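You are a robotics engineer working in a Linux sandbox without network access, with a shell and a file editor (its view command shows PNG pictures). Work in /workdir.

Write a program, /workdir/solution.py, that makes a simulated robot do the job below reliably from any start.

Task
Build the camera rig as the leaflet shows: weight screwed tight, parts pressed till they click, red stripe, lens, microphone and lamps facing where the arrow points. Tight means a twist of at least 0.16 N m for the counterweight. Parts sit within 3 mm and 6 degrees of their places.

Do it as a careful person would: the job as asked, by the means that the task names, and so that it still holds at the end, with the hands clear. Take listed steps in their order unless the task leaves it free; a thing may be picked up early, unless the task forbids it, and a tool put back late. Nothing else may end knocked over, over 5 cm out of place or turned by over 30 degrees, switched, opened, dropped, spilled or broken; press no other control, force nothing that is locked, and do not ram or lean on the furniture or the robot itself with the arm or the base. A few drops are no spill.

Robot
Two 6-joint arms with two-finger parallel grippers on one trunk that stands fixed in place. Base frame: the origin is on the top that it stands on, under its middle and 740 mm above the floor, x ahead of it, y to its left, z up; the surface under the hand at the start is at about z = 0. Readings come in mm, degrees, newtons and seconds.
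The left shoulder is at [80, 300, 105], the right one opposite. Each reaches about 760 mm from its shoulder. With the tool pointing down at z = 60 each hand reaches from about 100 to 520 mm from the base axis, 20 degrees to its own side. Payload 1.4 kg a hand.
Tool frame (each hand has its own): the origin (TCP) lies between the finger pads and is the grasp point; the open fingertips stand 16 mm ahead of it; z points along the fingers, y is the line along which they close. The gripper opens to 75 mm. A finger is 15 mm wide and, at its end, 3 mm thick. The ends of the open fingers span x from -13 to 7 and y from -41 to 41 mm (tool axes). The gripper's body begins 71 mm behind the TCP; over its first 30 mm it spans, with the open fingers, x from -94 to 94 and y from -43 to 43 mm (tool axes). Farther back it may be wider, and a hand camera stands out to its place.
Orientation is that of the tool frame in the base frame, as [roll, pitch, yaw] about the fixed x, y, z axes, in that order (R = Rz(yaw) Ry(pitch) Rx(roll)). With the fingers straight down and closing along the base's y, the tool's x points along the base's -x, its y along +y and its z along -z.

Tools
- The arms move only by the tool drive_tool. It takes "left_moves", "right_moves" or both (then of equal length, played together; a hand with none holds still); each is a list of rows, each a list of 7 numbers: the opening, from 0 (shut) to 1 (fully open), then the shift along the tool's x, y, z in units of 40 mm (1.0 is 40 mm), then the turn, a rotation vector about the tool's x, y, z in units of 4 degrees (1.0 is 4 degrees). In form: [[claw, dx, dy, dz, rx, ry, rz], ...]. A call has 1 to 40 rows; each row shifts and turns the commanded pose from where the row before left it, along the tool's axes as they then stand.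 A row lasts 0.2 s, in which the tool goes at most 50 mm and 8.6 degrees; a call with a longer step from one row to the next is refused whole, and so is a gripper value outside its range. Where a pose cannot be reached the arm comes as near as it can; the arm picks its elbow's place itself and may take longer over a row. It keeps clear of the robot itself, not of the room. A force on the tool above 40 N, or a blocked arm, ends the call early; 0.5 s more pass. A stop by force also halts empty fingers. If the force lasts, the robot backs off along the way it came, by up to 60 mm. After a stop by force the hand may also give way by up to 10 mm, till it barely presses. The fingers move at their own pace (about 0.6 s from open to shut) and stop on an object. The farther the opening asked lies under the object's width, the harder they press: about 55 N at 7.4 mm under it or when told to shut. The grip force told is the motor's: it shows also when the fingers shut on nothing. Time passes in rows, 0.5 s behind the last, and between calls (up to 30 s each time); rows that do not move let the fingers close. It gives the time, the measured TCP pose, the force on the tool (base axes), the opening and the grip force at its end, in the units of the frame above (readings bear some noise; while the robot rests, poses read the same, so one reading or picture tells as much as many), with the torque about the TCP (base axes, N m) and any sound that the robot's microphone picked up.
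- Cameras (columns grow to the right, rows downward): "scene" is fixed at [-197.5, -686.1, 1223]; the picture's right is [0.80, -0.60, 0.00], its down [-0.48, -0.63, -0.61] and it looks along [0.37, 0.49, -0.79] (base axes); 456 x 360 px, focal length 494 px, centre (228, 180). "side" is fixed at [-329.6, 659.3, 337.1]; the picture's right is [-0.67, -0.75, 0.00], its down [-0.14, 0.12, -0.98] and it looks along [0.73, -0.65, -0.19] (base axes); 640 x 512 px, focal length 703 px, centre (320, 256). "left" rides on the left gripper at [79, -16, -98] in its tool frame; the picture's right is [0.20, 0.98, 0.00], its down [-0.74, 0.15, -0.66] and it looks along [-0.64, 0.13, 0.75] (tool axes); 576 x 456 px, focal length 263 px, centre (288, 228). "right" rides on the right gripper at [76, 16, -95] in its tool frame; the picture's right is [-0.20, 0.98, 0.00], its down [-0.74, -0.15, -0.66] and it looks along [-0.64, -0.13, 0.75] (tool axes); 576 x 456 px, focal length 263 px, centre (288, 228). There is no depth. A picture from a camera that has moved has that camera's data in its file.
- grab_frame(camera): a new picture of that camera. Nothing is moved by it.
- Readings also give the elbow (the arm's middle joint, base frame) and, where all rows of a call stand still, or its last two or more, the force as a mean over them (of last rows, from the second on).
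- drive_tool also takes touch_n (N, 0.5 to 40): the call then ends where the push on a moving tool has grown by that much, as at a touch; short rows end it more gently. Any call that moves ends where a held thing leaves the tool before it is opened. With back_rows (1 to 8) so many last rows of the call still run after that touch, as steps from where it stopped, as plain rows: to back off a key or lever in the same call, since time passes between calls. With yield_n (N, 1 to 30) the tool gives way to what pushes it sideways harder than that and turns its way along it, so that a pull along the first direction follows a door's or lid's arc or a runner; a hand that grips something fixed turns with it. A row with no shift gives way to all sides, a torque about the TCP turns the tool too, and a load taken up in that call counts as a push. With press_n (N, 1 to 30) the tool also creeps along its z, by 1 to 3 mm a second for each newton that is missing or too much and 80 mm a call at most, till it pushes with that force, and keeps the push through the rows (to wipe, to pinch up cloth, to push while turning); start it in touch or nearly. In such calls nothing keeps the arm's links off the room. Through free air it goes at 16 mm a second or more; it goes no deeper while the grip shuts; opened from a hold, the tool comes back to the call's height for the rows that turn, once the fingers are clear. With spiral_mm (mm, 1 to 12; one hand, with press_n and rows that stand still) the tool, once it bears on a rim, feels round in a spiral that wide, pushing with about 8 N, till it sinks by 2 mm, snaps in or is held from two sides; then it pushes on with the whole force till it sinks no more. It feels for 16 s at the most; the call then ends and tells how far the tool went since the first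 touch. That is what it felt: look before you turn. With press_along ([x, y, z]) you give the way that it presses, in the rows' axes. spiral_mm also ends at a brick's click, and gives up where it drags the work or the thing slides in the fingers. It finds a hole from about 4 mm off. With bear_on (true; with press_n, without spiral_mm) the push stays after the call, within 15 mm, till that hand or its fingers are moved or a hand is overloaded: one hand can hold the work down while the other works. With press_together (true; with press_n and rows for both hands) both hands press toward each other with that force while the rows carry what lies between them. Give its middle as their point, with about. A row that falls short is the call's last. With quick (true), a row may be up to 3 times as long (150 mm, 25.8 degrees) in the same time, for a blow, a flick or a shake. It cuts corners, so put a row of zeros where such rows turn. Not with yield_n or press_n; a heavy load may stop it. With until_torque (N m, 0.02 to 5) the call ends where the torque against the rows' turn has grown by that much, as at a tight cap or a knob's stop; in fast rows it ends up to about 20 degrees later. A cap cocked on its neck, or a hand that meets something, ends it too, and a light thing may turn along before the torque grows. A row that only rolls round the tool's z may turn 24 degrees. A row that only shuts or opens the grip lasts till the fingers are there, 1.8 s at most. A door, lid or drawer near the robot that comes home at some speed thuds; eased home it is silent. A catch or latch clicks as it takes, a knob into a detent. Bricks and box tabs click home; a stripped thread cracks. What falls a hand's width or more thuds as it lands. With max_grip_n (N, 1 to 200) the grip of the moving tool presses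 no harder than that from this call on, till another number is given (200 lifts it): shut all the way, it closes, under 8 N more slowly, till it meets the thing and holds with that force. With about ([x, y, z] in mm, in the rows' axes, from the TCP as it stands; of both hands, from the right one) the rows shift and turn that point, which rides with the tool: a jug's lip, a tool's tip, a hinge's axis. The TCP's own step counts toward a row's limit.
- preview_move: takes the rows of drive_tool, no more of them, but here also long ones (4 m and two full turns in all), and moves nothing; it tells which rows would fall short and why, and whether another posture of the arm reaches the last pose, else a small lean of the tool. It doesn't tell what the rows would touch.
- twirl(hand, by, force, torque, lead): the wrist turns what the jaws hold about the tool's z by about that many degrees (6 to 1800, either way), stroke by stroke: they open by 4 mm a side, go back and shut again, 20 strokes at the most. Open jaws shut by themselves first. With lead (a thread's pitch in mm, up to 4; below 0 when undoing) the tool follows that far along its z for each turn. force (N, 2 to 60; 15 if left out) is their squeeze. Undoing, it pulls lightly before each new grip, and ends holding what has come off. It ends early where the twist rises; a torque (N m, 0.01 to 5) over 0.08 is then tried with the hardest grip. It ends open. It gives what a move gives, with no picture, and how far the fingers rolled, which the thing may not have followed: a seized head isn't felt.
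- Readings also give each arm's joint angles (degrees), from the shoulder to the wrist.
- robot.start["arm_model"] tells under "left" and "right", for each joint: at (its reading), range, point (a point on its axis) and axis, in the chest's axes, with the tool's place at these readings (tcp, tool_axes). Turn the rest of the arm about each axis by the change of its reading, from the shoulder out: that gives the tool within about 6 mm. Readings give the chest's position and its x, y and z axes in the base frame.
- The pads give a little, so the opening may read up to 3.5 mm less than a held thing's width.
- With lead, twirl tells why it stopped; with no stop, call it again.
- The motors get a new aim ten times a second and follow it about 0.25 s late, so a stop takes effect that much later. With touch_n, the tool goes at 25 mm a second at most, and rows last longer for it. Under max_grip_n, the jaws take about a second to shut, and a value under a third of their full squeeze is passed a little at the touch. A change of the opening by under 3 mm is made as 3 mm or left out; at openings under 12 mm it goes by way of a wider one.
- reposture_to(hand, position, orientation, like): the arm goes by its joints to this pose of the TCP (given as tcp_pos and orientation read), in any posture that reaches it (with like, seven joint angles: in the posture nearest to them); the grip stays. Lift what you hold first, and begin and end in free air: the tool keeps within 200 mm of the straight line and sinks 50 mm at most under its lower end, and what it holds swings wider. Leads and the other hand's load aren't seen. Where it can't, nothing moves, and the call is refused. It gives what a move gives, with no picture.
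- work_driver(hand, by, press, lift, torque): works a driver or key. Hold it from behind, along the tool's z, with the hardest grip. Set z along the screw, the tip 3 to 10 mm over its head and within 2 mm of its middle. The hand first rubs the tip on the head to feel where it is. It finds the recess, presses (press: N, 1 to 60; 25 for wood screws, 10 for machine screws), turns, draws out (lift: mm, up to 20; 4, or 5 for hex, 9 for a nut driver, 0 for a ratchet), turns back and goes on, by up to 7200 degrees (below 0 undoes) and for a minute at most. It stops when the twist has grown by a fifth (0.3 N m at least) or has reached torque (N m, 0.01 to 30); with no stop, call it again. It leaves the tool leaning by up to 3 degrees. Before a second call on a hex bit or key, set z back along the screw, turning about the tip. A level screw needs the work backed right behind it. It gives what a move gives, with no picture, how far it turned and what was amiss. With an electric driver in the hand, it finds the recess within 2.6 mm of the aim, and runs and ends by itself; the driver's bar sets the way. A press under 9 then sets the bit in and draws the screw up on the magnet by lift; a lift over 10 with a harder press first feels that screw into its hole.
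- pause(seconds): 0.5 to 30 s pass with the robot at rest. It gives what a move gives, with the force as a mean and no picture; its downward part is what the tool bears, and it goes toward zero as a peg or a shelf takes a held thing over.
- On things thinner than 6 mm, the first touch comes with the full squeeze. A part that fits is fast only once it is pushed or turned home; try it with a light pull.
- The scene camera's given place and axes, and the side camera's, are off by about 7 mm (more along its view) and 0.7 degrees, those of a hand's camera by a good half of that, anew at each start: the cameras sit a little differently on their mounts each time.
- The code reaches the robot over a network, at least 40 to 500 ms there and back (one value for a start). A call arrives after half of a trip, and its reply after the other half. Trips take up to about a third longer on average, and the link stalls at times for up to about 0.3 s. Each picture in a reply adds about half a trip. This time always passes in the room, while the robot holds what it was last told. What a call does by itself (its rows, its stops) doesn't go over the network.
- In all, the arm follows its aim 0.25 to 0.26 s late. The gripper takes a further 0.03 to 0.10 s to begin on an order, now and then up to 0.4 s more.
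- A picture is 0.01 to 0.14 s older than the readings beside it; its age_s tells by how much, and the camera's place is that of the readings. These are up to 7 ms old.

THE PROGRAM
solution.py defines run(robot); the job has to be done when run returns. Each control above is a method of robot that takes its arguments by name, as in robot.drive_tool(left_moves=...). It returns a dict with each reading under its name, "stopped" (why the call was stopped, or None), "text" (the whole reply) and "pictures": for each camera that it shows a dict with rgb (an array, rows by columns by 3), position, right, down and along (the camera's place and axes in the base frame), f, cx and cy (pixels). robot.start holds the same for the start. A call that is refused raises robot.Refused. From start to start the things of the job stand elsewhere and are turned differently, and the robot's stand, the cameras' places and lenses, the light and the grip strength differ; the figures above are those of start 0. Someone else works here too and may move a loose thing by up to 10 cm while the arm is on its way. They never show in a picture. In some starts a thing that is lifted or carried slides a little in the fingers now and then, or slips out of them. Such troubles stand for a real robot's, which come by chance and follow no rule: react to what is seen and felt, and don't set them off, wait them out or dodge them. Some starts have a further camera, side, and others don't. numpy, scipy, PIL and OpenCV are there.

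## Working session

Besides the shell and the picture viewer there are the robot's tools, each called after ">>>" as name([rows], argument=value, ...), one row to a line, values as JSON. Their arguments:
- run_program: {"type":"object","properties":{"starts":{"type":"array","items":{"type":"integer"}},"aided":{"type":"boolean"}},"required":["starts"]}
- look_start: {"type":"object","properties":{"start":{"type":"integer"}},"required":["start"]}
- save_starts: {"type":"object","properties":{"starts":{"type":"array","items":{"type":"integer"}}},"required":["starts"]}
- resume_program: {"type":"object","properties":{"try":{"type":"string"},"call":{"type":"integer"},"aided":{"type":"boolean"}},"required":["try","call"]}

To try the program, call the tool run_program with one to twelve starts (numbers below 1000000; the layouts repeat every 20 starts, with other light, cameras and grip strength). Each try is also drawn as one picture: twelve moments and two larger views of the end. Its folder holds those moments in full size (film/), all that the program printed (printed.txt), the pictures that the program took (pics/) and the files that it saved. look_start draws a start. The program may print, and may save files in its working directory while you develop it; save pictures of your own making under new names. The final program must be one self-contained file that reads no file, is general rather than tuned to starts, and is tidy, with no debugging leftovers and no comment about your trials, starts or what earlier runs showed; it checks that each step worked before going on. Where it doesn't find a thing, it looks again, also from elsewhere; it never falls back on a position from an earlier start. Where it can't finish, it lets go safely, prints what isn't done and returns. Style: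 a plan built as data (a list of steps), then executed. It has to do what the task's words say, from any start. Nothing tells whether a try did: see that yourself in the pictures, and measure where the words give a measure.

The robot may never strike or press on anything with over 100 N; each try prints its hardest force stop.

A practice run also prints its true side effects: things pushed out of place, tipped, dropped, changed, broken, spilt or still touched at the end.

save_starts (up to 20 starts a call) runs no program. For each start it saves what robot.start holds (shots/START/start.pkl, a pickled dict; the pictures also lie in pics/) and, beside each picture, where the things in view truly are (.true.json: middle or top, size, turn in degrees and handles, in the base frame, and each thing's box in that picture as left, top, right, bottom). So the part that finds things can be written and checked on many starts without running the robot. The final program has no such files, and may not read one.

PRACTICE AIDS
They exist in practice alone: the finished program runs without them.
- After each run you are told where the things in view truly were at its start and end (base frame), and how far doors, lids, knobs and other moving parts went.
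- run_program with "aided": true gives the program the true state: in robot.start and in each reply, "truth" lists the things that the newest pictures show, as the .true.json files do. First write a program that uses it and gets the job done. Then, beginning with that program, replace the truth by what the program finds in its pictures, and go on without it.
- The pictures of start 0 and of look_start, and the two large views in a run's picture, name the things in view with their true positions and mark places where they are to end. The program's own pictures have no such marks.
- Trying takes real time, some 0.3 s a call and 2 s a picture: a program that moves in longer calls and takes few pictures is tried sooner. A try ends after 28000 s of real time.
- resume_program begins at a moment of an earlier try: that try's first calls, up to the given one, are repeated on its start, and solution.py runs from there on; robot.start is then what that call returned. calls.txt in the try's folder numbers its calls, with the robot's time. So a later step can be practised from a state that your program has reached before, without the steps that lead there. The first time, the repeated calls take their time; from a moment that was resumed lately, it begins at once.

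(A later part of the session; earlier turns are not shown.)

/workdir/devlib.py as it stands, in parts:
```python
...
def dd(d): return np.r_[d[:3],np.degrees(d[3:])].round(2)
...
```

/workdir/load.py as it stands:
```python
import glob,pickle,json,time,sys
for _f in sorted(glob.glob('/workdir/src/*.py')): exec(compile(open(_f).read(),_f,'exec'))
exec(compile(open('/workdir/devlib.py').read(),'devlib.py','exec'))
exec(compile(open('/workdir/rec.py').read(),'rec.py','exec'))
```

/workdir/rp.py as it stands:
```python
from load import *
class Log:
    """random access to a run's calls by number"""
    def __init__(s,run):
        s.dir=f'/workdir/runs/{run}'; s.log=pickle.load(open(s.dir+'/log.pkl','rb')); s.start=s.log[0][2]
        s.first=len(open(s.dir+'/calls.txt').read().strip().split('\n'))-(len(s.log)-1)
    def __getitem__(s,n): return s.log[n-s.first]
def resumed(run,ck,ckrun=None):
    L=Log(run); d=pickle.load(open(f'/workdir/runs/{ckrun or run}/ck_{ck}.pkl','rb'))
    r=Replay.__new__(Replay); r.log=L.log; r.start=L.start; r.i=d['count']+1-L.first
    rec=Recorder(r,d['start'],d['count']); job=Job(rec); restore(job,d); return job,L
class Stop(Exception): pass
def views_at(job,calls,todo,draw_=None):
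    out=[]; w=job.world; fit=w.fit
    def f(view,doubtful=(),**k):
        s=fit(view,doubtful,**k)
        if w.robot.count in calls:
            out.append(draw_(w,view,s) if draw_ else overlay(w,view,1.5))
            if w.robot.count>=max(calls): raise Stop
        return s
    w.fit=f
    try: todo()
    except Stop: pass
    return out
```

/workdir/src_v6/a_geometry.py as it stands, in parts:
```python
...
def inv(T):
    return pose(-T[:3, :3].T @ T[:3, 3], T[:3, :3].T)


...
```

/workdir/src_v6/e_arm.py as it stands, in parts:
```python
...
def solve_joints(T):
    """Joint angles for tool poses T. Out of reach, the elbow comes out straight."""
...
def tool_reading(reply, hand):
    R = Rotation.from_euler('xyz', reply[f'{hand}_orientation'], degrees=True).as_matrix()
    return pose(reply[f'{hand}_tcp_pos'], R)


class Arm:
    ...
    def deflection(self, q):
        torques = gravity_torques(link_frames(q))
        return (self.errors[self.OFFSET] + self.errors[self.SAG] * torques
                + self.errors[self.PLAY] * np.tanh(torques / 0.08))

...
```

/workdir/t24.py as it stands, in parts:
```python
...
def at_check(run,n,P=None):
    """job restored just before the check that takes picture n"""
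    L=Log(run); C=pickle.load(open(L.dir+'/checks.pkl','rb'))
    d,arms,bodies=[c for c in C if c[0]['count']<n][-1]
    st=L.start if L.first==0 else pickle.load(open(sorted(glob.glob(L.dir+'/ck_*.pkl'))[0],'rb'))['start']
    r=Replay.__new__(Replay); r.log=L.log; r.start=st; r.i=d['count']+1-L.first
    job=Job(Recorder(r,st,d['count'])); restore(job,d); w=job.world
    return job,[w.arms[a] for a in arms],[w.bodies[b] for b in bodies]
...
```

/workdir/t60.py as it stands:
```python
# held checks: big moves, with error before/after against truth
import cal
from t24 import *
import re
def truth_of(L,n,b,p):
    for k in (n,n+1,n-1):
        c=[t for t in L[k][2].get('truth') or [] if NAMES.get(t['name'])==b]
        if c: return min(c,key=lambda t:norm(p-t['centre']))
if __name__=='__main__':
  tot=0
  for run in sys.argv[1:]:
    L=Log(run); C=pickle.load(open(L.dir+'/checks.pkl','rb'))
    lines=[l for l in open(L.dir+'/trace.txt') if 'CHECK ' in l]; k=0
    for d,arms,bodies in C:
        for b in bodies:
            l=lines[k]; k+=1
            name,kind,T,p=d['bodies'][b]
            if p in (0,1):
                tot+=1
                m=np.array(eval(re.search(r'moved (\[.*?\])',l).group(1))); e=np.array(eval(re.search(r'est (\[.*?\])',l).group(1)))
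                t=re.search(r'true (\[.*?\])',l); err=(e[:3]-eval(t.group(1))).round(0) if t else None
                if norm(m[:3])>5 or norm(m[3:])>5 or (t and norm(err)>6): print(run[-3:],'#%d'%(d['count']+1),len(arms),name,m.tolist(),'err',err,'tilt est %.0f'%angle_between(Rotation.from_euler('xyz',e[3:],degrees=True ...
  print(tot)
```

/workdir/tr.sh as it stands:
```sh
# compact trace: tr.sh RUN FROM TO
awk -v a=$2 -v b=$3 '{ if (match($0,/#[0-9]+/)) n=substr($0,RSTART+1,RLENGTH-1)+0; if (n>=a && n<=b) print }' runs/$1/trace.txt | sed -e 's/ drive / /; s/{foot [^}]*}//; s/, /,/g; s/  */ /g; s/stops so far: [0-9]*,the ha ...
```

```bash
cd /workdir && cat src/g_search.py
```

```text
# ---------------------------------------------------------------- finding things


class Silhouettes:
    """Scores poses of a part by how well the colours in some views agree with it."""

    def __init__(self, views, cameras, known):
        """cameras are the views' poses. known lists (part, pose) of things that hide or explain pixels."""
        self.views, self.cameras, self.depths, self.unexplained = views, cameras, [], []
        for view, camera in zip(views, cameras):
            h, w = view.blind.shape
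            scene = [(part.shape, inv(camera) @ T) for part, T in known]
            depth, stuff = cast(view.rays(np.mgrid[2.5:w:6, 2.5:h:6].T.reshape(-1, 2)), scene)
            depth += np.where(stuff == STUFF['print'], -15, 8)
            depth = cv2.resize(np.float32(depth).reshape(-(-h // 6), -1), (w, h), interpolation=cv2.INTER_NEAREST)
            depth[view.blind] = depth[[0, -1]] = depth[:, [0, -1]] = -np.inf
            masks = np.zeros((FAMILY.max() + 1, h, w), np.uint8)
            for shape, T in (entry for entry, (part, _) in zip(scene, known) if part.exact):
                points = apply(T, shape.rims)
                ahead = points[:, 2] > 15
                pixels = np.clip(view.project(points), -4000, 4000).round().astype(np.int32)
                for k in np.unique(shape.owner[ahead]):
                    cv2.fillConvexPoly(masks[FAMILY[shape.stuff[k]]], cv2.convexHull(pixels[ahead & (shape.owner == k)]), 1)
            self.depths.append(depth)
            self.unexplained.append(np.array([cv2.dilate(mask, np.ones((3, 3), np.uint8)) == 0 for mask in masks]))

    def lookup(self, k, points, stuff, perfect=False):
        """The likeness of points, given in the frame of view k's camera, to their stuff."""
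        view = self.views[k]
        h, w = view.blind.shape
        scale = np.float32(view.f) / np.maximum(points[..., 2], np.float32(0.01))
        x = np.clip(points[..., 0] * scale + np.float32(view.centre[0] + 0.5), 0, w - 1).astype(np.int32)
        y = np.clip(points[..., 1] * scale + np.float32(view.centre[1] + 0.5), 0, h - 1).astype(np.int32)
        pixel = y * w + x
        value = np.int8(25) if perfect else view.likeness.take(stuff * h * w + pixel)
        telling = (value < 0) | self.unexplained[k].take(FAMILY[stuff] * h * w + pixel)
        return value * (telling & (points[..., 2] < self.depths[k].take(pixel)))

    def score(self, part, poses, perfect=False):
        """The area that agrees, less what disagrees or spills into the halo; if perfect, all the area in view."""
        skin, total = part.skin, np.zeros(len(poses))
        for k, camera in enumerate(self.cameras):
            T = (inv(camera) @ poses).astype(np.float32)
            middle = T[:, :3, :3] @ part.shape.middle + T[:, :3, 3]
            radius, view = part.shape.radius, self.views[k]
            near = np.flatnonzero((np.abs(middle[:, :2]) - radius < (middle[:, 2:] + radius) * view.centre / view.f).all(1))
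            T, middle = T[near], middle[near]
            facing = (-(middle[:, None] @ T[:, :3, :3])[:, 0] @ DIRECTIONS.T).argmax(1)
            turn, shift = T[:, :3, :3].transpose(0, 2, 1), T[:, None, :3, 3]
            areas = skin.areas[facing]
            gain = (self.lookup(k, skin.points.astype(np.float32) @ turn + shift, skin.stuff, perfect) * areas).sum(1)
            if not perfect:
                gain -= areas.sum(1) * np.maximum(self.lookup(k, skin.halos[facing] @ turn + shift, skin.main), 0).mean(1)
            closeness = (400 / np.maximum(np.linalg.norm(middle, axis=1), 80)) ** 1.5
            total[near] += closeness * gain / 25
        return total

    def around(self, part, T, cov):
        """The best pose near T, drawn with the covariance of a step from it."""
        chance = np.random.default_rng(0)
        values, vectors = np.linalg.eigh(cov)
        root = vectors * np.sqrt(np.maximum(values, 0))
        mean, width = np.zeros(6), 1.5 * np.eye(6)
        for _ in range(9):
            draws = mean + chance.normal(size=(400, 6)) @ width
            steps = draws @ root.T
            scores = self.score(part, T @ stepped(steps))
            scores -= 0.004 * np.abs(scores).max() * (draws ** 2).sum(1)
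            best = draws[np.argsort(-scores)[:40]]
            mean, width = best.mean(0), np.linalg.cholesky(1.3 * np.cov(best.T) + 1e-4 * np.eye(6)).T
        return nudged(T, root @ mean)

    def spots(self, stuff, heights, size, unlikely):
        """Places above the table at which the views agree with a stuff, the best first."""
        grid = np.mgrid[110:690:6, -720:720:6].astype(np.float32).transpose(1, 2, 0)
        votes = np.full(grid.shape[:2], -np.inf)
        for height in heights:
            points = np.concatenate([grid, np.full_like(grid[..., :1], height)], -1)
            layer = sum(np.maximum(self.lookup(k, apply(inv(camera), points), stuff), -9.0)
                        for k, camera in enumerate(self.cameras))
            votes = np.maximum(votes, layer)
        far = np.hypot(grid[..., 0] - 60, 1.3 * np.maximum(np.abs(grid[..., 1]) - 300, 0)) > 640
        votes[far | unlikely(points)] = -10
        votes = ndimage.gaussian_filter(np.maximum(votes, -10), 1.3)
        while votes.max() > 3:
            spot = grid[np.unravel_index(votes.argmax(), votes.shape)]
            votes[np.linalg.norm(grid - spot, axis=2) < size] = 0
            yield spot


def stepped(steps):
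    """The poses that these steps lead to."""
    T = np.tile(np.eye(4), (len(steps), 1, 1))
    T[:, :3, :3], T[:, :3, 3] = Rotation.from_rotvec(steps[:, 3:]).as_matrix(), steps[:, :3]
    return T


SIDES_DOWN = [np.eye(3), rot(EX, 90), rot(EX, -90), rot(EY, 90), rot(EY, -90), rot(EX, 180)]
UPRIGHT = np.diag(spread((8, 8, 0.01), (0.01, 0.01, 5)) ** 2)


class Finder:
    """Looks for one body in views whose cameras are placed, given the other bodies."""

    def __init__(self, world, views, body):
        self.views, self.body, self.part = views, body, body.part
        self.loose, self.chance, self.perch = len(self.part.grasps) > 0, world.chance(), 0
        self.others = [other for other in world.known() if other is not body]
        self.floors = [other for other in self.others if other.name in ('board', 'foot') and self.part.exact]
        self.floors *= body.name not in ('board', 'foot')
        known = [(b.part, b.place()) for b in self.others if b.name != 'board' or not self.part.exact]
        self.silhouettes = Silhouettes(views, [view.T for view in views], known)

    def rested(self, poses, perch=0.0):
        """The poses, raised or lowered until the part lies on the table, the board or the foot, or at most this far above."""
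        points = carried(poses, self.part.balls)[..., :3]
        floor = np.full(points.shape[:2], BOARD_TOP if self.body.name == 'foot' else 0.0)
        for other in self.floors:
            _, _, high, rounding = other.part.boxes[0]
            over = (np.abs(apply(inv(other.place()), points)[..., :2]) < high[:2]).all(2)
            floor[over] = np.maximum(floor[over], other.place()[2, 3] + high[2] + rounding)
        poses, height = poses.copy(), (points[..., 2] - floor).min(1)
        poses[:, 2, 3] += np.clip(height, 0, perch) - height
        return poses

    def seeds(self, place, sides, copies, lean=0):
        """Poses of the part on these of its sides and at many headings, with its middle about a place."""
        sides = np.repeat(sides, 18 * copies, 0)
        steps = self.chance.normal(size=(len(sides), 6)) * spread(2 + 0.1 * self.part.shape.radius, 0)
        steps[:, :2] += place[:2]
        steps[:, 5] = np.arange(len(sides)) * np.radians(20 / copies)
        poses = stepped(steps)
        leans = stepped(self.chance.normal(size=steps.shape) * spread(0, (lean, lean, 0)))
        poses[:, :3, :3] = leans[:, :3, :3] @ poses[:, :3, :3] @ sides
        return self.rested(poses @ pose(-self.part.shape.middle))

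    def evolve(self, poses, scales, parents, brood, tilting):
        """Betters the poses by random steps of these scales, from ever fewer parents. Returns them with their scores."""
        shape, chance, scores = self.part.shape, self.chance, self.rate(poses)
        for scale, keep in zip(scales, np.geomspace(*parents, len(scales)).round()):
            chosen = self.distinct(poses, scores, keep)
            poses, scores = poses[chosen], scores[chosen]
            children = np.repeat(poses, brood // keep, 0)
            steps = scale * chance.normal(size=(len(children), 6)) * chance.uniform(0.3, 1.2, (len(children), 1))
            steps *= spread(5 + 0.12 * (shape.high - shape.low), (18, 18, min(18, 1000 / shape.radius)))
            steps[:, 3:5] *= chance.random((len(children), 1)) < 0.4 * tilting
            steps[:, 3:] *= chance.random((len(children), 1)) < 0.7
            children = children @ pose(shape.middle)
            children[:, :3, 3] += (children[:, :3, :3] @ steps[:, :3, None])[:, :, 0]
            children[:, :3, :3] = stepped(steps)[:, :3, :3] @ children[:, :3, :3]
            children = self.rested(children @ pose(-shape.middle), self.perch)
            poses, scores = np.r_[poses, children], np.r_[scores, self.rate(children)]
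        return poses, scores

    def sites(self):
        """Places at which the colours speak for the part, the best first, each with its rough score."""
        shape, found, sides = self.part.shape, [], SIDES_DOWN[:6 if self.loose else 1]
        size = np.clip(0.5 * shape.radius, 22, 60)
        heights = np.linspace(6, BOARD_TOP + 0.8 * shape.high[2], 4)
        for spot in itertools.islice(self.silhouettes.spots(self.part.skin.main, heights, size, self.unlikely), 32):
            poses, scores = self.evolve(self.seeds(spot, sides, 1), (1, 0.8, 0.6, 0.4), (5, 2), 40, self.loose)
            found.append((scores.max(), poses[scores.argmax()]))
        places = []
        for score, T in sorted(found, key=lambda site: -site[0]):
            middle = apply(T, shape.middle)
            if score > 0 and all(norm((middle - place)[:2]) > size for place in places):
                places.append(middle)
                yield score, T

    def upright(self, T, count):
        """The distinct upright poses about the place of T that explain the colours best."""
        seeds = self.seeds(apply(T, self.part.shape.middle), SIDES_DOWN[:1], 20)
        poses, scores = self.evolve(seeds, np.geomspace(1, 0.12, 9), (12, 2 * count), 120, False)
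        return poses[self.distinct(poses, scores, count, 2)]

    def toppled(self, T, count):
        """The same for poses in which the part may lie or lean."""
        place = apply(T, self.part.shape.middle)
        seeds = np.r_[[T], self.seeds(place, SIDES_DOWN[1:], 5), self.seeds(place, SIDES_DOWN, 7, 22)]
        poses, scores = self.evolve(seeds, np.geomspace(1, 0.12, 12), (30, 2 * count), 300, True)
        return poses[self.distinct(poses, scores, count, 2)]

    def rate(self, poses):
        """The colour score: a little less for poses that lean or lie, much less inside a tub or the leaflet."""
        scores = self.silhouettes.score(self.part, poses)
        lean = np.arccos(np.minimum(np.abs(poses[:, 2, :3]).max(1), 1))
        doubt = 0.12 * np.minimum(lean, 0.3) + 0.02 * (poses[:, 2, 2] < 0.7) + 0.15 * (poses[:, 2, 2] < -0.5)
        return scores - np.abs(scores) * (doubt + 0.8 * self.unlikely(poses[:, :3] @ np.r_[self.part.shape.middle, 1]))

    def unlikely(self, points):
        """Whether points lie in a tub, the leaflet or the robot's shoulders."""
        inside = np.hypot(points[..., 0] - 80, np.abs(points[..., 1]) - 300) < 95
        margin = 0.3 * min(self.part.shape.high - self.part.shape.low) * self.loose
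        for other in (other for other in self.others if not other.part.exact):
            xy = apply(inv(other.place()), points)[..., :2]
            inside |= ((xy > other.shape.low[:2] - margin) & (xy < other.shape.high[:2] + margin)).all(-1)
        return inside

    def distinct(self, poses, scores, count, apartness=1):
        """Indices of the best poses, leaving out those close to a better one."""
        shape, chosen, free = self.part.shape, [], scores.copy()
        probes = np.c_[shape.middle + 0.5 * shape.radius * np.r_[np.eye(3), -np.eye(3)], np.ones(6)].T
        marks = (poses @ probes)[:, :3]
        while len(chosen) < count and np.isfinite(free.max()):
            chosen.append(free.argmax())
            near = np.flatnonzero(np.linalg.norm(marks.mean(2) - marks[chosen[-1]].mean(1), axis=1) < shape.radius)
            like = (poses[chosen[-1]] @ self.part.symmetries @ probes)[:, None, :3]
            apart = np.linalg.norm(marks[near] - like, axis=2).max(2).min(0)
            free[near[apart < apartness * min(0.25 * shape.radius, 20)]] = -np.inf
        return chosen

    def polish(self, T, cov):
        """Fits the pose to the edges in the views. Returns it with its outline's length and the share found."""
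        shape, start = self.part.shape, T
        sizes = [view.sees(view.project(apply(inv(view.T) @ T, self.part.skin.points))).mean()
                 / norm(view.T[:3, 3] - apply(T, shape.middle)) for view in self.views]
        views = [self.views[k] for k in np.argsort(sizes)[::-1][:6] if sizes[k] > 0]
        scenes = [[(b.shape, inv(view.T) @ b.place()) for b in self.others] for view in views]
        prior, outlines = np.linalg.inv(cov), []
        for blur in (3, 1.8, 1.1, 0.8):
            outlines = [(view, Outline(view, [(shape, inv(view.T) @ T), *scene], 0, most=200))
                        for view, scene in zip(views, scenes)]
            outlines = [(view, outline) for view, outline in outlines if outline.weight.sum() > 1]
            for view, outline in outlines:
                outline.match(view, int(1.5 + 2.6 * blur))
            for _ in range(4):
                terms = [outline.evidence(view, inv(view.T) @ T, blur, shape.radius) for view, outline in outlines]
                T = nudged(T, np.linalg.solve(prior + sum(H for H, _ in terms),
                                              prior @ difference(T, start) + sum(g for _, g in terms)))
        shown = np.array([outline.support(view, inv(view.T) @ T) for view, outline in outlines] + [(1e-3, 0)])
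        return T, shown[:, 0].sum(), np.average(shown[:, 1], weights=shown[:, 0])

    def agreement(self, T):
        """From -1 to 1: how well the colours agree with a pose."""
        score, most = [self.silhouettes.score(self.part, T[None], perfect)[0] for perfect in (False, True)]
        return score / (most + 0.1 * self.part.skin.areas.sum(1).mean())

    def denies(self, T):
        """Whether the views would show the body at this pose, and do not."""
        score, most = [self.silhouettes.score(self.part, T[None], perfect)[0] for perfect in (False, True)]
        return most > 0.2 * self.part.skin.areas.sum(1).mean() and score < 0.1 * most

    def pinched(self, T):
        """Whether the held body would lie between the fingertips at this pose."""
        pads = apply(inv(T) @ self.body.parent.place(), np.outer((-15, -5, 5, 14), EZ))
        return self.part.shape.clearance(pads).min() < 3

    def near(self, T, cov):
        """The fit that suits the views best, of T and of the poses that it may have moved to. A move has to show in the edges."""
        def worth(found, length, share):
            stray = self.part.stray(T, found)
            if (stray > 8 and (share < 0.7 or length < 15)) or (self.body.held and not self.pinched(found)):
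                return -1
            return (length * share + 5) / (length + 15) + 0.15 * self.agreement(found) - 0.005 * min(stray, 30)

        stay = self.polish(T, 0.005 * cov)
        if stay[1] > 25 and stay[2] > 0.9:
            return stay
        guesses = [T] + [self.silhouettes.around(self.part, T, scale ** 2 * cov) for scale in (0.4, 1)]
        moved = max((self.polish(guess, 0.1 * cov) for guess in guesses), key=lambda fit: worth(*fit))
        return moved if worth(*moved) > worth(*stay) + 0.05 else stay

    def fit_on_floor(self, T, cov):
        """Polishes a pose, but does not let it sink into what it lies on."""
        fit = self.polish(T, cov)
        if fit[2] > 0.45 and self.part.stray(T, fit[0]) > 6:
            fit = self.polish(fit[0], cov)
        T = self.rested(fit[0][None])[0]
        if T[2, 3] > fit[0][2, 3] + 2:
            return self.polish(T, freedom(T, pose(apply(T, self.part.shape.middle)), spread((4, 4, 0.01), (0.3, 0.3, 4))))
        return fit

    def merit(self, T, length, share):
        least_share, least_agreement = (0.5, 0.15) if self.part.exact else (0.2, 0.3)
        fitting = length > 12 and share > least_share and self.agreement(T) > least_agreement
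        return self.rate(T[None])[0] * share ** 2 if fitting else 0

    def best(self, candidates):
        """The merit and the fit of the best of the candidates, and of that one turned round or moved a little."""
        cov = np.diag(spread(8, 8) ** 2) if self.loose else UPRIGHT
        fits = [self.fit_on_floor(T, cov) for T in candidates]
        T = max(fits, key=lambda fit: self.merit(*fit) + fit[2])[0]
        if self.part.exact:
            axes = [EZ] * (len(self.part.symmetries) == 1) + [EX, EY] * int(T[2, 2] < 0.7)
            others = [turned(pose(), rot(axis, 180), self.part.shape.middle) for axis in axes]
        else:
            others = [pose(step * axis) for axis in (EX, EY) for step in (-16, 16)]
        fits += [self.fit_on_floor(T @ other, cov) for other in others]
        return max(((self.merit(*fit), fit) for fit in fits), key=lambda option: option[0])

    def comb(self, merit, fit):
        """The merit and the fit of the best pose at the sites, unless the given one is better."""
        sites = list(itertools.islice(self.sites(), 8))
        for rough, T in sites + sites[:3] * 2 * self.loose:
            if merit < 1.3 * rough and not (merit > 0 and not self.part.exact) and not (merit > 0.6 * rough and fit[2] > 0.88):
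                candidates = [*self.upright(T, 2), *(self.toppled(T, 4) if self.loose else ())]
                merit, fit = max((merit, fit), self.best(candidates), key=lambda option: option[0])
        return merit, fit

    def search(self, guesses):
        """The best pose of the guesses, on the table or on top of something, and whether it stands flat; or None."""
        merit, fit = self.comb(*(self.best(guesses) if len(guesses) else (0, None)))
        if self.loose and (merit <= 0 or fit[2] < 0.8):
            self.perch = 25
            merit, fit = self.comb(merit, fit)
        if merit <= 0:
            return None
        T = fit[0]
        if self.loose and angle_between(T[:3, 2], EZ) < 12:
            level = turned(T, turn_between(T[:3, 2], EZ), apply(T, self.part.shape.middle))
            flat = self.polish(self.rested(level[None])[0], UPRIGHT)
            if flat[2] > fit[2] - 0.1 and self.merit(*flat) > 0.6 * merit:
                return flat[0], True
        return T, not self.loose
```

```bash
cd /workdir && bash tr.sh 020_start141 518 531 200; echo; bash tr.sh 020_start143 546 559 200; echo;  bash tr.sh 020_start142 343 351 200; cat t24.py t63.py
```

```text
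 #518 l 2 [313.9,141.4,244.9] F [-0.6,-0.5,0.6] o 22.8 {filt 297 143 226 y-90 t2} 
 #519 l 2 [314.4,141.7,242.0] F [-0.6,-1.5,0.1] o 22.8 {filt 298 143 223 y-90 t2} 
 #520 l 2 [313.3,141.1,241.1] F [-0.5,-0.4,4.2] o 22.8 {filt 298 144 223 y-90 t2} 
 #521 l 2 [313.1,142.1,241.3] F [-1.0,-0.1,0.0] o 22.8 {filt 298 144 223 y-90 t1} 
 #522 l 2 [312.8,141.7,241.0] F [-0.5,1.0,1.9] o 22.8 {filt 297 144 223 y-90 t2} 
 #523 l 2 [313.3,142.2,240.9] F [0.3,-0.5,5.4] o 22.8 {filt 297 144 222 y-90 t2} 
 #524 l 2 [313.2,141.7,239.9] F [-0.9,0.2,3.1] o 22.8 {filt 297 144 222 y-90 t2} 
 #525 l 2 [313.6,142.6,238.1] F [-0.7,0.5,8.0] o 22.8 {filt 297 144 222 y-91 t2} 
 #526 l 4 [313.8,140.8,241.7] F [-1.1,0.5,0.8] o 22.8 {filt 298 144 223 y-89 t2} 
 #527 l 1 [313.9,141.0,241.7] F [0.07,0.44,0.05] o 34.7 {filt 298 144 223 y-90 t2} 
 #528 l 3 [293.0,139.6,239.7] F [0.8,-0.7,1.9] o 34.7 {filt 298 144 223 y-90 t2} 
 #529 l 3 [261.3,139.5,238.5] F [1.5,-0.1,1.8] o 34.7 {filt 298 144 223 y-90 t2} 
 #530 look l filt:52/0.07 came:49/0.02 lamp:161/0.13 micr:86/0.06
 #530 look l filt:52/0.06 came:49/0.02 lamp:161/0.13 micr:86/0.06
 #531 look r filt:21/1.00 came:54/0.95 lamp:16/0.56 micr:108/0.76
 #531 look l filt:52/0.06 came:49/0.01 lamp:162/0.14 micr:86/0.04
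 #531 look r filt:21/1.00 came:54/0.96 lamp:17/0.59 micr:108/0.76
 CHECK foot moved [0.0,0.3,-0.0,-0.0,-0.0,-0.0] est [320.4,28.1,26.7,0.2,-0.0,-90.3] true [319.0,30.0,28.0] y -90.0 t 0
SETBACK #531 Setback('the second filter did not stay at its seat')
RECOVER #531 ['filter']

 #546 r 1 [288.0,42.8,244.3] F [3.5,-1.2,5.5] o 22.9 {filt 289 51 223 y-84 t7} 
 #547 r 2 [292.7,47.7,245.1] F [0.1,2.1,9.5] o 22.9 {filt 292 55 223 y-84 t4} 
 ENTERED [0.4,-0.1,-2.3,0.4,0.4,-0.0] of 44.0
 #548 r 2 [292.7,47.9,244.1] F [0.2,1.8,11.7] o 22.9 {filt 292 55 223 y-84 t4} 
 #549 r 2 [293.4,47.0,243.3] F [-1.8,0.3,14.0] o 22.9 {filt 292 55 222 y-84 t4} 
 #550 r 2 [293.4,47.0,242.9] F [-0.6,-0.4,15.2] o 22.9 {filt 292 55 222 y-84 t4} 
 #551 r 2 [294.0,46.9,242.8] F [-1.1,-2.9,12.7] o 22.9 {filt 292 56 222 y-84 t4} 
 #552 r 2 [294.1,46.6,242.4] F [-1.9,0.0,16.8] o 22.9 {filt 292 55 222 y-84 t4} 
 #553 r 2 [293.5,46.8,242.3] F [0.2,-3.2,13.7] o 22.9 {filt 292 56 222 y-84 t4} 
 #554 r 4 [293.8,48.2,244.7] F [0.3,-2.0,5.3] o 22.9 {filt 292 56 223 y-84 t3} 
 #555 r 1 [291.5,48.1,242.2] F [0.33,-0.2,5.86] o 31.0 {filt 291 56 222 y-84 t3} 
 #556 r 3 [274.9,45.4,245.5] F [3.4,-2.6,0.2] o 31.0 {filt 281 57 222 y-84 t8} 
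 #557 r 4 [237.0,34.2,257.6] F [0.9,-1.8,-1.7] o 31.0 {filt 285 55 223 y-83 t6} 
 #558 look r filt:77/0.55 filt:37/0.97 rail:75/0.92 came:132/0.92 lamp:69/0.94 lamp:155/0.66 micr:90/0.91
 #559 look l boar:26/1.00 stan:22/1.00 filt:36/0.17 rail:10/1.00 came:59/0.90 lamp:13/1.00 lamp:97/0.15 micr:40/0.73
 #559 look l boar:26/1.00 stan:22/1.00 filt:36/0.18 rail:10/1.00 came:58/0.90 lamp:13/1.00 lamp:97/0.14 micr:40/0.72
 #559 look r filt:77/0.55 filt:38/0.97 rail:73/0.96 came:130/0.90 lamp:60/0.94 lamp:149/0.74 micr:91/0.91
 #559 look l boar:26/1.00 stan:22/1.00 filt:36/0.21 rail:10/1.00 came:58/0.90 lamp:13/1.00 lamp:88/0.16 micr:40/0.75
 CHECK foot moved [-0.2,-0.7,0.0,0.0,0.0,0.3] est [325.7,-53.0,26.9,-0.0,0.2,-83.5] true [326.0,-51.0,28.0] y -84.0 t 0
SETBACK #559 Setback('the second filter did not stay at its seat')
RECOVER #559 ['filter']

 #343 r 3 [515.6,-299.2,114.5] F [0.3,0.0,4.0] o 75.0 {lamp 508 -289 61 y-73 t17} 
 #344 r 4 [514.1,-297.6,110.7] F [-0.6,1.9,8.3] o 75.0 {lamp 507 -287 60 y-72 t19} 
 #345 r 8 [519.0,-296.6,105.9] F [0.8,3.5,11.9] o 75.0 {lamp 511 -287 60 y-73 t22} 
 #346 r 7 [494.7,-313.0,62.3] F [0.8,2.4,6.7] o 75.0 {lamp 510 -320 45 y-71 t67} 
 #347 r 7 [495.1,-311.9,63.4] F [-2.6,1.1,-1.0] o 75.0 {lamp 511 -322 45 y-71 t64} 
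 #348 r 1 {'max_grip_n': 200} [503.8,-313.4,73.5] F [0.73,0.12,3.12] o 3.4 M [0.14,-0.09,-0.07] {lamp 522 -304 44 y4 t90} 
 #349 r 1 [492.4,-311.4,61.4] F [-0.52,-0.4,1.03] o 74.7 {lamp 535 -302 34 y1 t90} 
 #350 r 5 [503.9,-313.1,93.2] F [0.0,0.0,-1.6] o 74.7 {lamp 535 -302 34 y1 t90} 
 #351 r 3 [505.4,-314.8,128.9] F [3.7,0.3,-2.1] o 74.7 {lamp 535 -302 34 y1 t90} 
SETBACK #351 Setback('the fingers shut to 3.4 mm on the lamp')
RECOVER #351 ['lamp']
from rp import *
def at_check(run,n,P=None):
    """job restored just before the check that takes picture n"""
    L=Log(run); C=pickle.load(open(L.dir+'/checks.pkl','rb'))
    d,arms,bodies=[c for c in C if c[0]['count']<n][-1]
    st=L.start if L.first==0 else pickle.load(open(sorted(glob.glob(L.dir+'/ck_*.pkl'))[0],'rb'))['start']
    r=Replay.__new__(Replay); r.log=L.log; r.start=st; r.i=d['count']+1-L.first
    job=Job(Recorder(r,st,d['count'])); restore(job,d); w=job.world
    return job,[w.arms[a] for a in arms],[w.bodies[b] for b in bodies]
if __name__=='__main__':
    ims=[]
    for n in map(int,sys.argv[2:]):
        job,arms,bodies=at_check(sys.argv[1],n); w=job.world
        vs=[job.eyes.view(a) for a in arms]; v=vs[min(len(vs)-1,n-(w.robot.count-len(vs))-1)]
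        ims.append(overlay(w,v,1.5))
    tile(ims,W=1730)
# details of near() at given checks: RUN:CALL ...
import cal
from t24 import *
from t60 import truth_of
ims=[]
for x in sys.argv[1:]:
    s,n=x.split(':'); run=glob.glob(f'runs/*_start{s}')[-1][5:]; n=int(n)
    job,arms,bodies=at_check(run,n); w=job.world; b=[b for b in bodies if b.held][0]; L=Log(run)
    V=[job.eyes.view(a,[b]) for a in arms]; F=Finder(w,V,b); T=b.place(); cov=freedom(T,b.parent.place(),SLID)
    t=truth_of(L,n,b.name,b.middle()); tf=next((t for j in range(n,0,-1) for t in [truth_of(L,j,'foot',job.foot.middle())] if t),None)
    def err(T): return '%.0f/%.0f'%(norm(apply(T,b.shape.middle)-t['centre']-(job.foot.middle()-tf['centre'])*(1,1,0)),angle_between(T[:3,2],EZ)-t['tilt'])
    print(x,b.name,len(V),'before',err(T))
    G=[('stay',T,0.005),('T',T,0.1)]+[('c%.1f'%s,F.silhouettes.around(b.part,T,s*s*cov),0.1) for s in (0.4,1)]
    for nm,g,k in G:
        f=F.polish(g,k*cov); print('   %5s stray %.0f len %.0f share %.2f agree %.2f err %s'%(nm,b.part.stray(T,f[0]),f[1],f[2],F.agreement(f[0]),err(f[0])))
    ims+=[overlay(w,v,1) for v in V]
tile(ims[:6],W=1730)
```

```bash
cd /workdir && bash tr.sh 020_start142 336 343 260; python t24.py 020_start141 530 531 2>&1 | tail -2; cp v/a.png v/b1.png; python t24.py 020_start143 558 559 | tail -2; cp v/a.png v/b2.png; python t24.py 020_start142 341 | tail -2;  cp v/a.png v/b3.png; cat src/f_world.py | sed -n '60,225p'
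```

```text
 #336 r 3 [302.5,-169.2,230.2] F [-0.7,-1.2,-1.8] o 75.0 {lamp 306 -170 191 y-90 t0} 
 #337 r 4 [282.3,-169.5,263.5] F [-1.1,-1.6,-2.7] o 75.0 {lamp 306 -170 191 y-90 t0} 
 #338 look r boar:90/1.00 stan:56/0.65 filt:31/0.97 filt:52/0.93 rail:164/0.94 came:70/0.88 lamp:136/0.91 lamp:86/1.00 micr:100/0.80
 #339 look l foot:149/1.00 boar:40/1.00 stan:14/0.70 filt:27/0.95 colu:88/0.59 rail:235/0.95 came:74/0.96 lamp:162/0.99 lamp:9/1.00 micr:17/1.00 weig:34/0.63
 #339 look r boar:90/1.00 stan:56/0.65 filt:31/0.97 filt:51/0.93 rail:163/0.91 came:70/0.89 lamp:135/0.94 lamp:84/1.00 micr:100/0.84
 #339 look l foot:149/1.00 boar:40/1.00 stan:14/0.70 filt:27/0.95 colu:88/0.59 rail:235/0.95 came:74/0.96 lamp:162/0.99 lamp:9/1.00 micr:17/1.00 weig:34/0.63
 CHECK foot moved [-0.0,-0.0,0.0,-0.0,0.1,0.0] est [321.7,-53.9,27.0,0.0,0.1,-89.3] true [322.0,-54.0,28.0] y -89.0 t 0
CHECKPOINT #339
STEP press second lamp #339
 LEG take lamp right grip 3 tilt 60 cost 4.2 last #339
 #340 l 34 [229.4,501.0,232.7] F [2.0,1.1,2.7] o 0.0 {lamp 306 -170 191 y-90 t0} 
 #341 r 31 [510.4,-306.3,136.7] F [0.6,0.1,2.9] o 75.0 {lamp 506 -303 58 y-74 t0} 
 #342 look r lamp:170/0.76
 #342 look r lamp:169/0.77
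 CHECK lamp moved [-0.0,-0.0,0.0,-0.0,0.0,-0.0] est [506.6,-303.8,58.3,-0.0,-0.1,-74.2] true [506.0,-303.0,58.0] y -74.0 t 0
 #343 r 3 [515.6,-299.2,114.5] F [0.3,0.0,4.0] o 75.0 {lamp 508 -289 61 y-73 t17} 
        return member

    def new_body(self, name, part):
        self.bodies.append(self.add(Body(name, part), np.zeros(6)))
        return self.bodies[-1]

    def chance(self):
        """Random numbers that are the same each time, so that plans hold, until a setback calls for other ones."""
        return np.random.default_rng(len(self.setbacks))

    def known(self):
        return [body for body in self.bodies if body.found]

    def doubt(self, body):
        """Marks a body as one to be searched for, with where it was last thought to be."""
        self.doubted[body] = body.place() if body.found else None

    def clicked(self):
        return 'snap' in self.heard or 'click' in self.heard

    def other(self, arm):
        return self.arms[1 - self.arms.index(arm)]

    def held_by(self, arm):
        return next((body for body in self.known() if body.parent is arm), None)

    def solids(self, body):
        """The solids of a body and of all that is on it, in its frame."""
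        riders = [other for other in self.bodies if other.parent is body]
        return body.shape.solids + [solid.moved(rider.T) for rider in riders for solid in self.solids(rider)]

    def put(self, body, T, deviations, parent=None):
        """Sets a body's pose afresh; the deviations are along and about its parent's axes."""
        body.T, body.parent = T, parent
        self.cov[body.slots], self.cov[:, body.slots] = 0, 0
        self.loosen(body, deviations)

    def rename(self, body, like):
        """Describes a symmetric body by a like pose."""
        A = adjoint(inv(like))
        body.T = body.T @ like
        self.cov[body.slots] = A @ self.cov[body.slots]
        self.cov[:, body.slots] = self.cov[:, body.slots] @ A.T

    def loosen(self, body, deviations):
        """Allows for a body having moved; in a hand it turns about the pads."""
        frame = pose() if body.held else pose(body.T[:3, 3])
        self.cov[np.ix_(body.slots, body.slots)] += freedom(body.T, frame, deviations)

    def unsettle(self, arm, deviations):
        """Allows for an arm being bent by more than the model tells."""
        rest = arm.slots[Arm.REST]
        self.cov[rest, rest] += np.square(deviations)

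    def posterior(self, information):
        cov = np.linalg.solve(np.eye(len(self.cov)) + self.cov @ information, self.cov)
        return (cov + cov.T) / 2

    def read(self, reply):
        self.heard += str(reply.get('heard', ''))
        for arm in self.arms:
            self.stand(arm, tool_reading(reply, arm.name))
            arm.opening = reply[f'{arm.name}_opening']

    def stand(self, arm, reading):
        """Takes the arm to stand at this reading. Its leftover error fades as it moves."""
        distance, angle = gap(arm.reading, reading)
        keep, rest = np.exp(-distance / 250 - angle / 40 - 0.003), arm.slots[Arm.REST]
        arm.reading = reading
        arm.errors[Arm.REST] *= keep
        self.cov[rest] *= keep
        self.cov[:, rest] *= keep
        self.cov[rest, rest] += (1 - keep ** 2) * Arm.REST_SPREAD ** 2

    def snap(self, arm):
        """A new view from a hand's camera."""
        reply = self.robot.grab_frame(camera=arm.name)
        self.heard += str(reply.get('heard', ''))
        view = View(reply['pictures'][arm.name])
        view.arm, view.reading, view.opening = arm, arm.reading, arm.opening
        view.robot = np.concatenate([arm.link_balls(arm.joints())[:-3]] + [a.balls() for a in self.arms if a is not arm])
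        self.mount_camera(view)
        return view

    def mount_camera(self, view):
        """Places a view's camera as now estimated, and blinds it where the robot shows."""
        arm = view.arm
        view.T = arm.place(view.reading) @ arm.mount
        doubt = np.sqrt(self.cov.diagonal()[arm.slots[Arm.MOUNT]][:3].max())
        view.hide([apply(inv(arm.mount), piece) for piece in finger_outlines(view.opening)],
                  carried(inv(view.T), view.robot), int(3 + 3 * doubt))

    def links(self, arm, bodies):
        """Each body's pose in the arm's camera, and its step for a step of each unknown."""
        size, back = len(self.cov), inv(arm.place() @ arm.mount)
        camera = adjoint(inv(arm.mount)) @ arm.jacobian(size)
        camera[:, arm.slots[Arm.MOUNT]] += np.eye(6)
        seen = [back @ body.place() for body in bodies]
        return seen, [body.jacobian(size) - adjoint(inv(T)) @ camera for body, T in zip(bodies, seen)]

    def shift(self, step):
        for member in self.members:
            member.correct(step[member.slots])

    def hints(self, view, bodies):
        """Searches by colour for bodies whose outline is too uncertain to be matched at once.

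        Returns a step of the unknowns that fits what it found, and the information to start from."""
        size, known = len(self.cov), self.known()
        information, pull = np.zeros((size, size)), np.zeros(size)
        seen, links = self.links(view.arm, known)
        scene = [(body.shape, T) for body, T in zip(known, seen)]
        for body in bodies:
            k, cov = known.index(body), self.posterior(information)
            outline, doubt = Outline(view, scene, k), links[k] @ cov @ links[k].T
            if outline.weight.sum() > 10 and outline.doubt(view, seen[k], doubt) > 3:
                others = [(b.part, T) for b, T in zip(known, seen) if b is not body and b.name != 'board']
                expected = nudged(seen[k], links[k] @ cov @ pull)
                found = Silhouettes([view], [np.eye(4)], others).around(body.part, expected, doubt)
                weight = np.diag(spread(2.5, np.degrees(2.5 / body.shape.radius)) ** -2)
                information += links[k].T @ weight @ links[k]
                pull += links[k].T @ weight @ difference(seen[k], found)
        return self.posterior(information) @ pull, information

    def fit(self, view, doubtful=(), ignored=()):
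        """Updates the estimate by the edges in a view, unless they disagree with it.

        Returns for each body how much of its outline should show, and what share of that does."""
        arm, bodies, size = view.arm, self.known(), len(self.cov)
        self.stand(arm, view.reading)
        moved, information = self.hints(view, doubtful)
        self.shift(moved)
        shown, fitting = {}, {body: body not in ignored for body in bodies}
        for stage, least_blur in enumerate((1.6, 1.2, 0.9, 0.7, 0.7)):
            seen, links = self.links(arm, bodies)
            scene = [(body.shape, T) for body, T in zip(bodies, seen)]
            cov, outlines, blurs = self.posterior(information), {}, {}
            for k, body in enumerate(bodies):
                outline = Outline(view, scene, k) if body.part.exact and body not in ignored else None
                if outline and outline.weight.sum() > 2:
                    doubt = outline.doubt(view, seen[k], links[k] @ cov @ links[k].T)
                    blurs[k] = np.clip(1.5 * doubt, least_blur, 6 / (1 + stage))
                    outline.match(view, int(1.5 + 2.6 * blurs[k]))
                    outlines[k] = outline
            for _ in range(3):
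                information, pull = np.zeros((size, size)), np.zeros(size)
                for k, outline in outlines.items():
                    if fitting[bodies[k]]:
                        H, g = outline.evidence(view, seen[k], blurs[k], bodies[k].shape.radius)
                        information += links[k].T @ H @ links[k]
                        pull += links[k].T @ g
                step = self.posterior(information) @ (pull + information @ moved) - moved
                self.shift(step)
                moved += step
                seen = [nudged(T, link @ step) for T, link in zip(seen, links)]
            shown = {bodies[k]: outline.support(view, seen[k]) for k, outline in outlines.items()}
            if stage >= 2:
                fitting.update({body: share > 0.5 for body, (_, share) in shown.items()})
            if stage >= 3 and max(blurs.values(), default=0) < 0.8:
                break
        if sum(length * (share - 0.6) for length, share in shown.values()) > 0:
            self.cov = self.posterior(information)
        else:
            self.shift(-moved)
        view.T = arm.place() @ arm.mount
        return shown
```

View /workdir/v/b1.png

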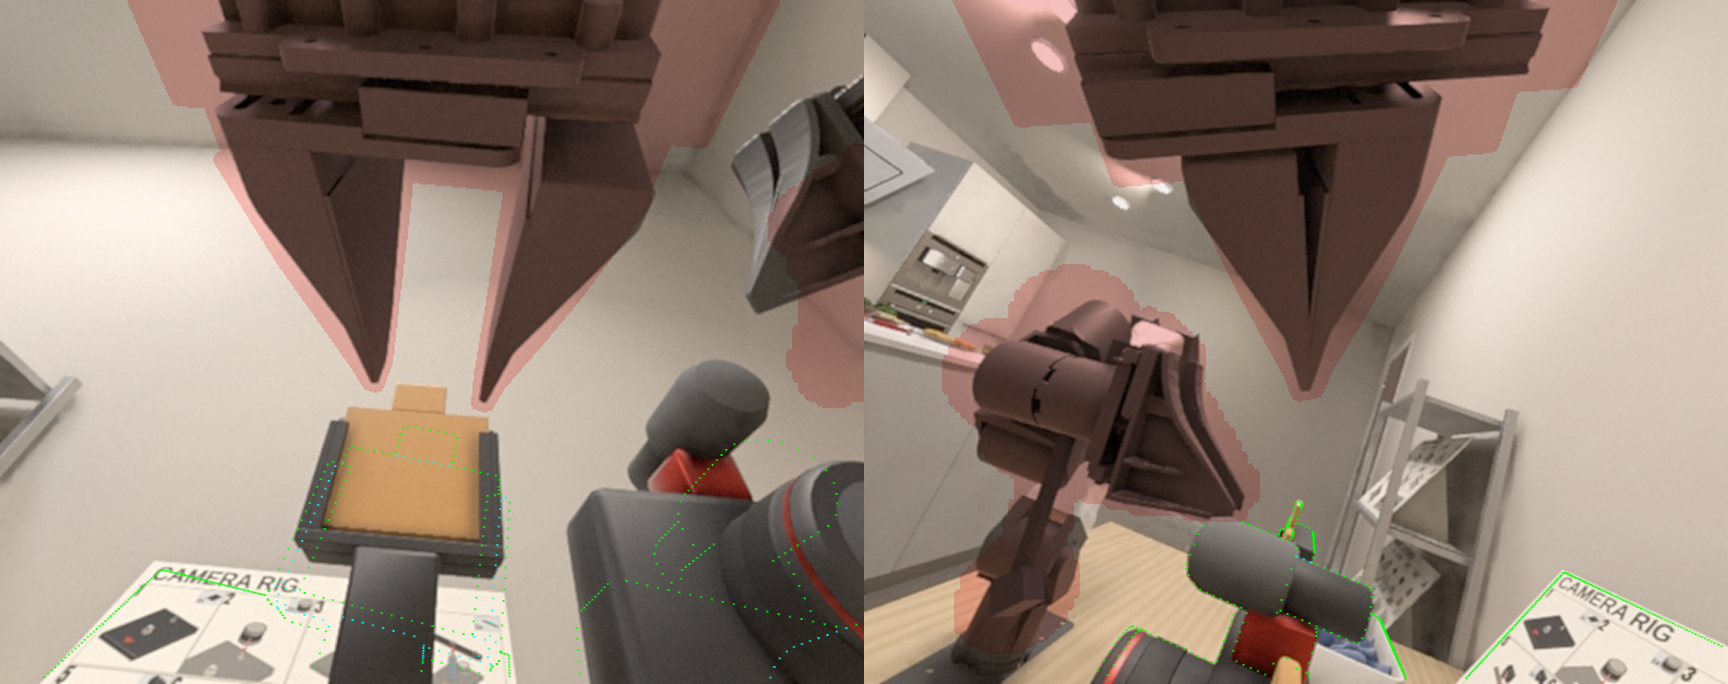

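```bash
cd /workdir && cat > t71.py <<'E'
import cal
from t24 import *
run=sys.argv[1]; L=Log(run)
for n in map(int,sys.argv[3:]):
    job,arms,bodies=at_check(run,n+2); a=job.world.arms[sys.argv[2]=='r']; r=L.log[n-L.first][2]
    if a.name+'_tcp_pos' not in r: continue
    T=tool_reading(r,a.name); q=solve_joints(inv(a.given_base)@T)
    print(n,r[a.name+'_joint angles'],q.round(1).tolist(),'defl',a.deflection(q).round(1).tolist(),'rest',dd(a.errors[a.REST]).round(1).tolist(),r['text'].count('reach'))
E
python t71.py 020_start141 l 505 509 512 515 520 526 527 528 529; bash tr.sh 020_start141 500 517 170; grep -n '"stopped"\|heard' /dev/null; bash tr.sh 020_start141 750 760 220
```

```text
505 [62.7, -37.5, 0.0, 142.5, -23.4, 152.0, -13.6] [-62.7, -37.5, 128.6, -9.6, -62.0, 13.6] defl [0.1, -0.1, -0.7, -3.6, 0.2, -1.5] rest [0.2, -0.0, 0.2, -0.0, -0.0, 0.0] 0
509 [62.3, -37.6, 0.0, 146.1, -26.4, 151.8, -13.4] [-62.3, -37.4, 132.3, -12.8, -61.9, 13.4] defl [0.1, -0.1, -0.7, -3.6, 0.2, -1.5] rest [0.2, -0.0, 0.2, -0.0, -0.0, 0.0] 0
512 [62.7, -37.5, 0.0, 148.2, -28.7, 152.0, -13.3] [-62.7, -37.4, 134.4, -15.0, -62.0, 13.2] defl [0.1, -0.1, -0.7, -3.6, 0.2, -1.5] rest [0.2, -0.0, 0.2, -0.0, -0.0, 0.0] 0
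515 [62.4, -37.5, 0.0, 150.2, -31.4, 151.6, -14.0] [-62.4, -37.4, 136.4, -17.7, -61.6, 13.9] defl [0.1, -0.1, -0.7, -3.6, 0.2, -1.5] rest [0.2, -0.0, 0.2, -0.0, -0.0, 0.0] 0
520 [62.5, -36.5, 0.0, 153.0, -35.3, 151.6, -13.6] [-62.5, -36.4, 139.3, -21.7, -61.6, 13.6] defl [0.1, -0.1, -0.7, -3.6, 0.2, -1.5] rest [0.2, -0.0, 0.2, -0.0, -0.0, 0.0] 0
526 [62.7, -35.8, 0.0, 152.8, -36.1, 152.3, -14.2] [-62.6, -35.7, 139.0, -22.4, -62.3, 14.2] defl [0.1, -0.1, -0.7, -3.6, 0.2, -1.5] rest [0.2, -0.0, 0.2, -0.0, -0.0, 0.0] 0
527 [62.6, -35.8, 0.0, 152.8, -36.1, 152.4, -14.1] [-62.6, -35.7, 139.0, -22.4, -62.3, 14.1] defl [0.1, -0.1, -0.7, -3.6, 0.2, -1.5] rest [0.2, -0.0, 0.2, -0.0, -0.0, 0.0] 0
528 [68.7, -37.9, 0.0, 154.5, -37.6, 158.1, -16.4] [-68.7, -37.8, 140.6, -23.8, -68.1, 16.4] defl [0.1, -0.1, -0.7, -3.6, 0.2, -1.5] rest [0.8, 0.6, -0.4, 0.2, -0.5, -0.1] 0
529 [79.2, -35.9, 0.0, 159.7, -60.9, 167.7, -33.1] [-79.2, -35.9, 146.0, -47.1, -77.6, 33.0] defl [0.1, -0.1, -0.7, -3.7, 0.1, -1.5] rest [0.8, 0.6, -0.4, 0.2, -0.5, -0.1] 0
 #500 look l 
 #501 look r came:54/0.96 lamp:21/0.99 micr:113/0.70
 #501 look l filt:108/0.93 | dfilt [-0.0,0.1,0.1,-0.1,0.0,0.1]
 #501 look r filt:32/1.00 came:54/0.96 lamp:20/0.99 micr:113/0.71 | dfilt [-0.0,0.1,-0.1,0.1,0.0,0.1]
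 CHECK foot moved [-0.1,-0.0,0.0,0.0,0.0,0.0] est [320.0,28.2,26.7,0.2,-0.0,-90.3] true [319.0,30.0,28.0] y -90.0 t 0
 CHECK filter moved [-0.0,0.3,0.0,0.0,0.1,0.2] est [298.3,142.2,299.2,-1.2,0.4,-89.2] true [297.0,145.0,297.0] y -89.0 t 1
 #502 l 6 [313.1,141.1,295.0] F [0.4,-1.0,1.0] o 22.8 {filt 297 144 276 y-90 t1} 
 #503 look l lamp:84/0.06
 #503 look l lamp:90/0.83
 #504 look r came:54/0.95 lamp:17/1.00 micr:113/0.71
 #504 look l filt:108/0.94 lamp:90/0.89 | dfilt [0.0,0.0,0.1,-0.1,-0.0,0.1]
 #504 look r filt:36/1.00 came:54/0.95 lamp:17/1.00 micr:113/0.70 | dfilt [0.0,-0.0,0.0,-0.1,-0.0,0.0]
 CHECK filter moved [0.0,-0.0,0.1,-0.2,-0.0,0.1] est [298.4,143.2,276.6,0.4,-0.2,-90.2] true [297.0,144.0,276.0] y -90.0 t 1
 #505 l 3 [313.6,139.5,287.9] F [0.3,-0.3,-3.3] o 22.8 {filt 297 142 269 y-90 t2} 
 #506 l 1 [313.8,140.6,287.2] F [0.0,-2.7,1.9] o 22.8 {filt 297 143 269 y-90 t2} 
 #507 l 7 [313.8,141.3,277.5] F [0.0,-1.2,1.0] o 22.8 {filt 297 143 259 y-90 t3} 
 ENTERED [-1.7,-1.1,36.7,-0.4,0.3,-0.1] of 44.0
 #508 l 2 [313.7,141.5,274.8] F [1.2,-0.4,1.8] o 22.8 {filt 297 143 256 y-90 t3} 
 #509 l 2 [314.3,141.3,270.8] F [-0.8,-0.6,0.8] o 22.8 {filt 297 143 252 y-90 t3} 
 #510 l 2 [314.1,140.6,267.6] F [0.5,0.2,1.6] o 22.8 {filt 298 143 249 y-90 t2} 
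 #511 l 2 [314.4,141.0,265.0] F [0.3,-0.3,1.5] o 22.8 {filt 298 143 246 y-90 t2} 
 #512 l 2 [312.7,140.6,261.7] F [0.6,-1.3,1.6] o 22.8 {filt 297 144 243 y-90 t2} 
 #513 l 2 [313.4,142.2,259.5] F [0.7,-1.8,1.0] o 22.8 {filt 297 144 241 y-90 t2} 
 #514 l 2 [313.9,141.3,255.9] F [0.4,1.2,2.2] o 22.8 {filt 298 144 237 y-90 t2} 
 #515 l 2 [313.3,142.2,254.7] F [0.7,-2.9,1.2] o 22.8 {filt 297 144 236 y-90 t2} 
 #516 l 2 [313.3,142.4,251.1] F [-0.3,-0.5,0.5] o 22.8 {filt 297 144 233 y-90 t2} 
 #517 l 2 [312.3,141.7,246.7] F [2.4,-1.4,1.6] o 22.8 {filt 297 144 228 y-90 t2} 
 #750 r 27 [199.4,65.9,146.5] F [-0.3,0.2,1.7] o 0.0 {filt 299 144 223 y-90 t2} 
 #751 look r foot:85/0.96 boar:152/0.99 colu:67/0.94 rail:226/0.88 came:55/0.91 lamp:96/0.83 micr:25/0.93
 #752 r 40 [366.5,-385.1,303.3] F [3.2,-0.8,3.3] o 0.0 {filt 300 -85 222 y-89 t1} 
 #753 r 8 [234.8,-504.1,236.5] F [1.1,-0.4,2.5] o 0.0 {filt 300 -85 222 y-89 t1} 
WORLD foot[320,28,27,0,0,-90] boar[355,28,6,0,0,90] stan[299,-263,18,0,0,-90] filt[301,142,224,-1,0,-91] filt[301,-88,223,0,0,-89] leaf[615,260,133,0,0,-90] laun[652,-131,36,0,0,-90] towe[440,580,31,0,0,90] napk[440,-550
CHECKPOINT #753
STEP slide second filter #753
 LEG take filter right grip 1 tilt 75 cost 6.5 last #753
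 #754 r 40 [169.5,122.7,298.6] F [-0.6,1.3,2.2] o 35.0 {filt 299 144 223 y-90 t2} 
 #755 r 14 [236.4,120.4,288.5] F [0.7,-7.7,4.9] o 35.0 right hand out of reach,approached as far as the arm can: row 12 (row 12: the arm would meet the other arm; short by 9.0 mm and 5.0 degrees) | the right forearm lean
 #756 r 4 [236.4,120.5,288.5] F [0.5,-6.7,3.7] o 35.0 right hand out of reach,approached as far as the arm can: row 1 (row 1: the arm would meet the other arm; short by 6.0 mm and 2.0 degrees) | the right forearm leant o
 #757 r 4 [236.4,120.5,288.5] F [1.1,-7.4,4.4] o 35.0 right hand out of reach,approached as far as the arm can: row 1 (row 1: the arm would meet the other arm; short by 5.0 mm and 2.0 degrees) | the right forearm leant o
SETBACK #757 Miss('the right arm did not get where it was sent')
RECOVER #757 []
 #758 r 40 [232.7,-500.4,260.0] F [1.5,-0.8,2.1] o 35.0 the right forearm leant on something,up to 13 N {filt 300 -85 222 y-89 t1} 
 #759 r 4 [232.0,-500.7,230.2] F [2.7,-1.9,2.0] o 35.0 {filt 300 -85 222 y-89 t1} 
 #760 l 12 [285.3,263.3,216.8] F [-1.7,0.7,-2.5] o 0.0 {filt 299 144 223 y-90 t2} 
```

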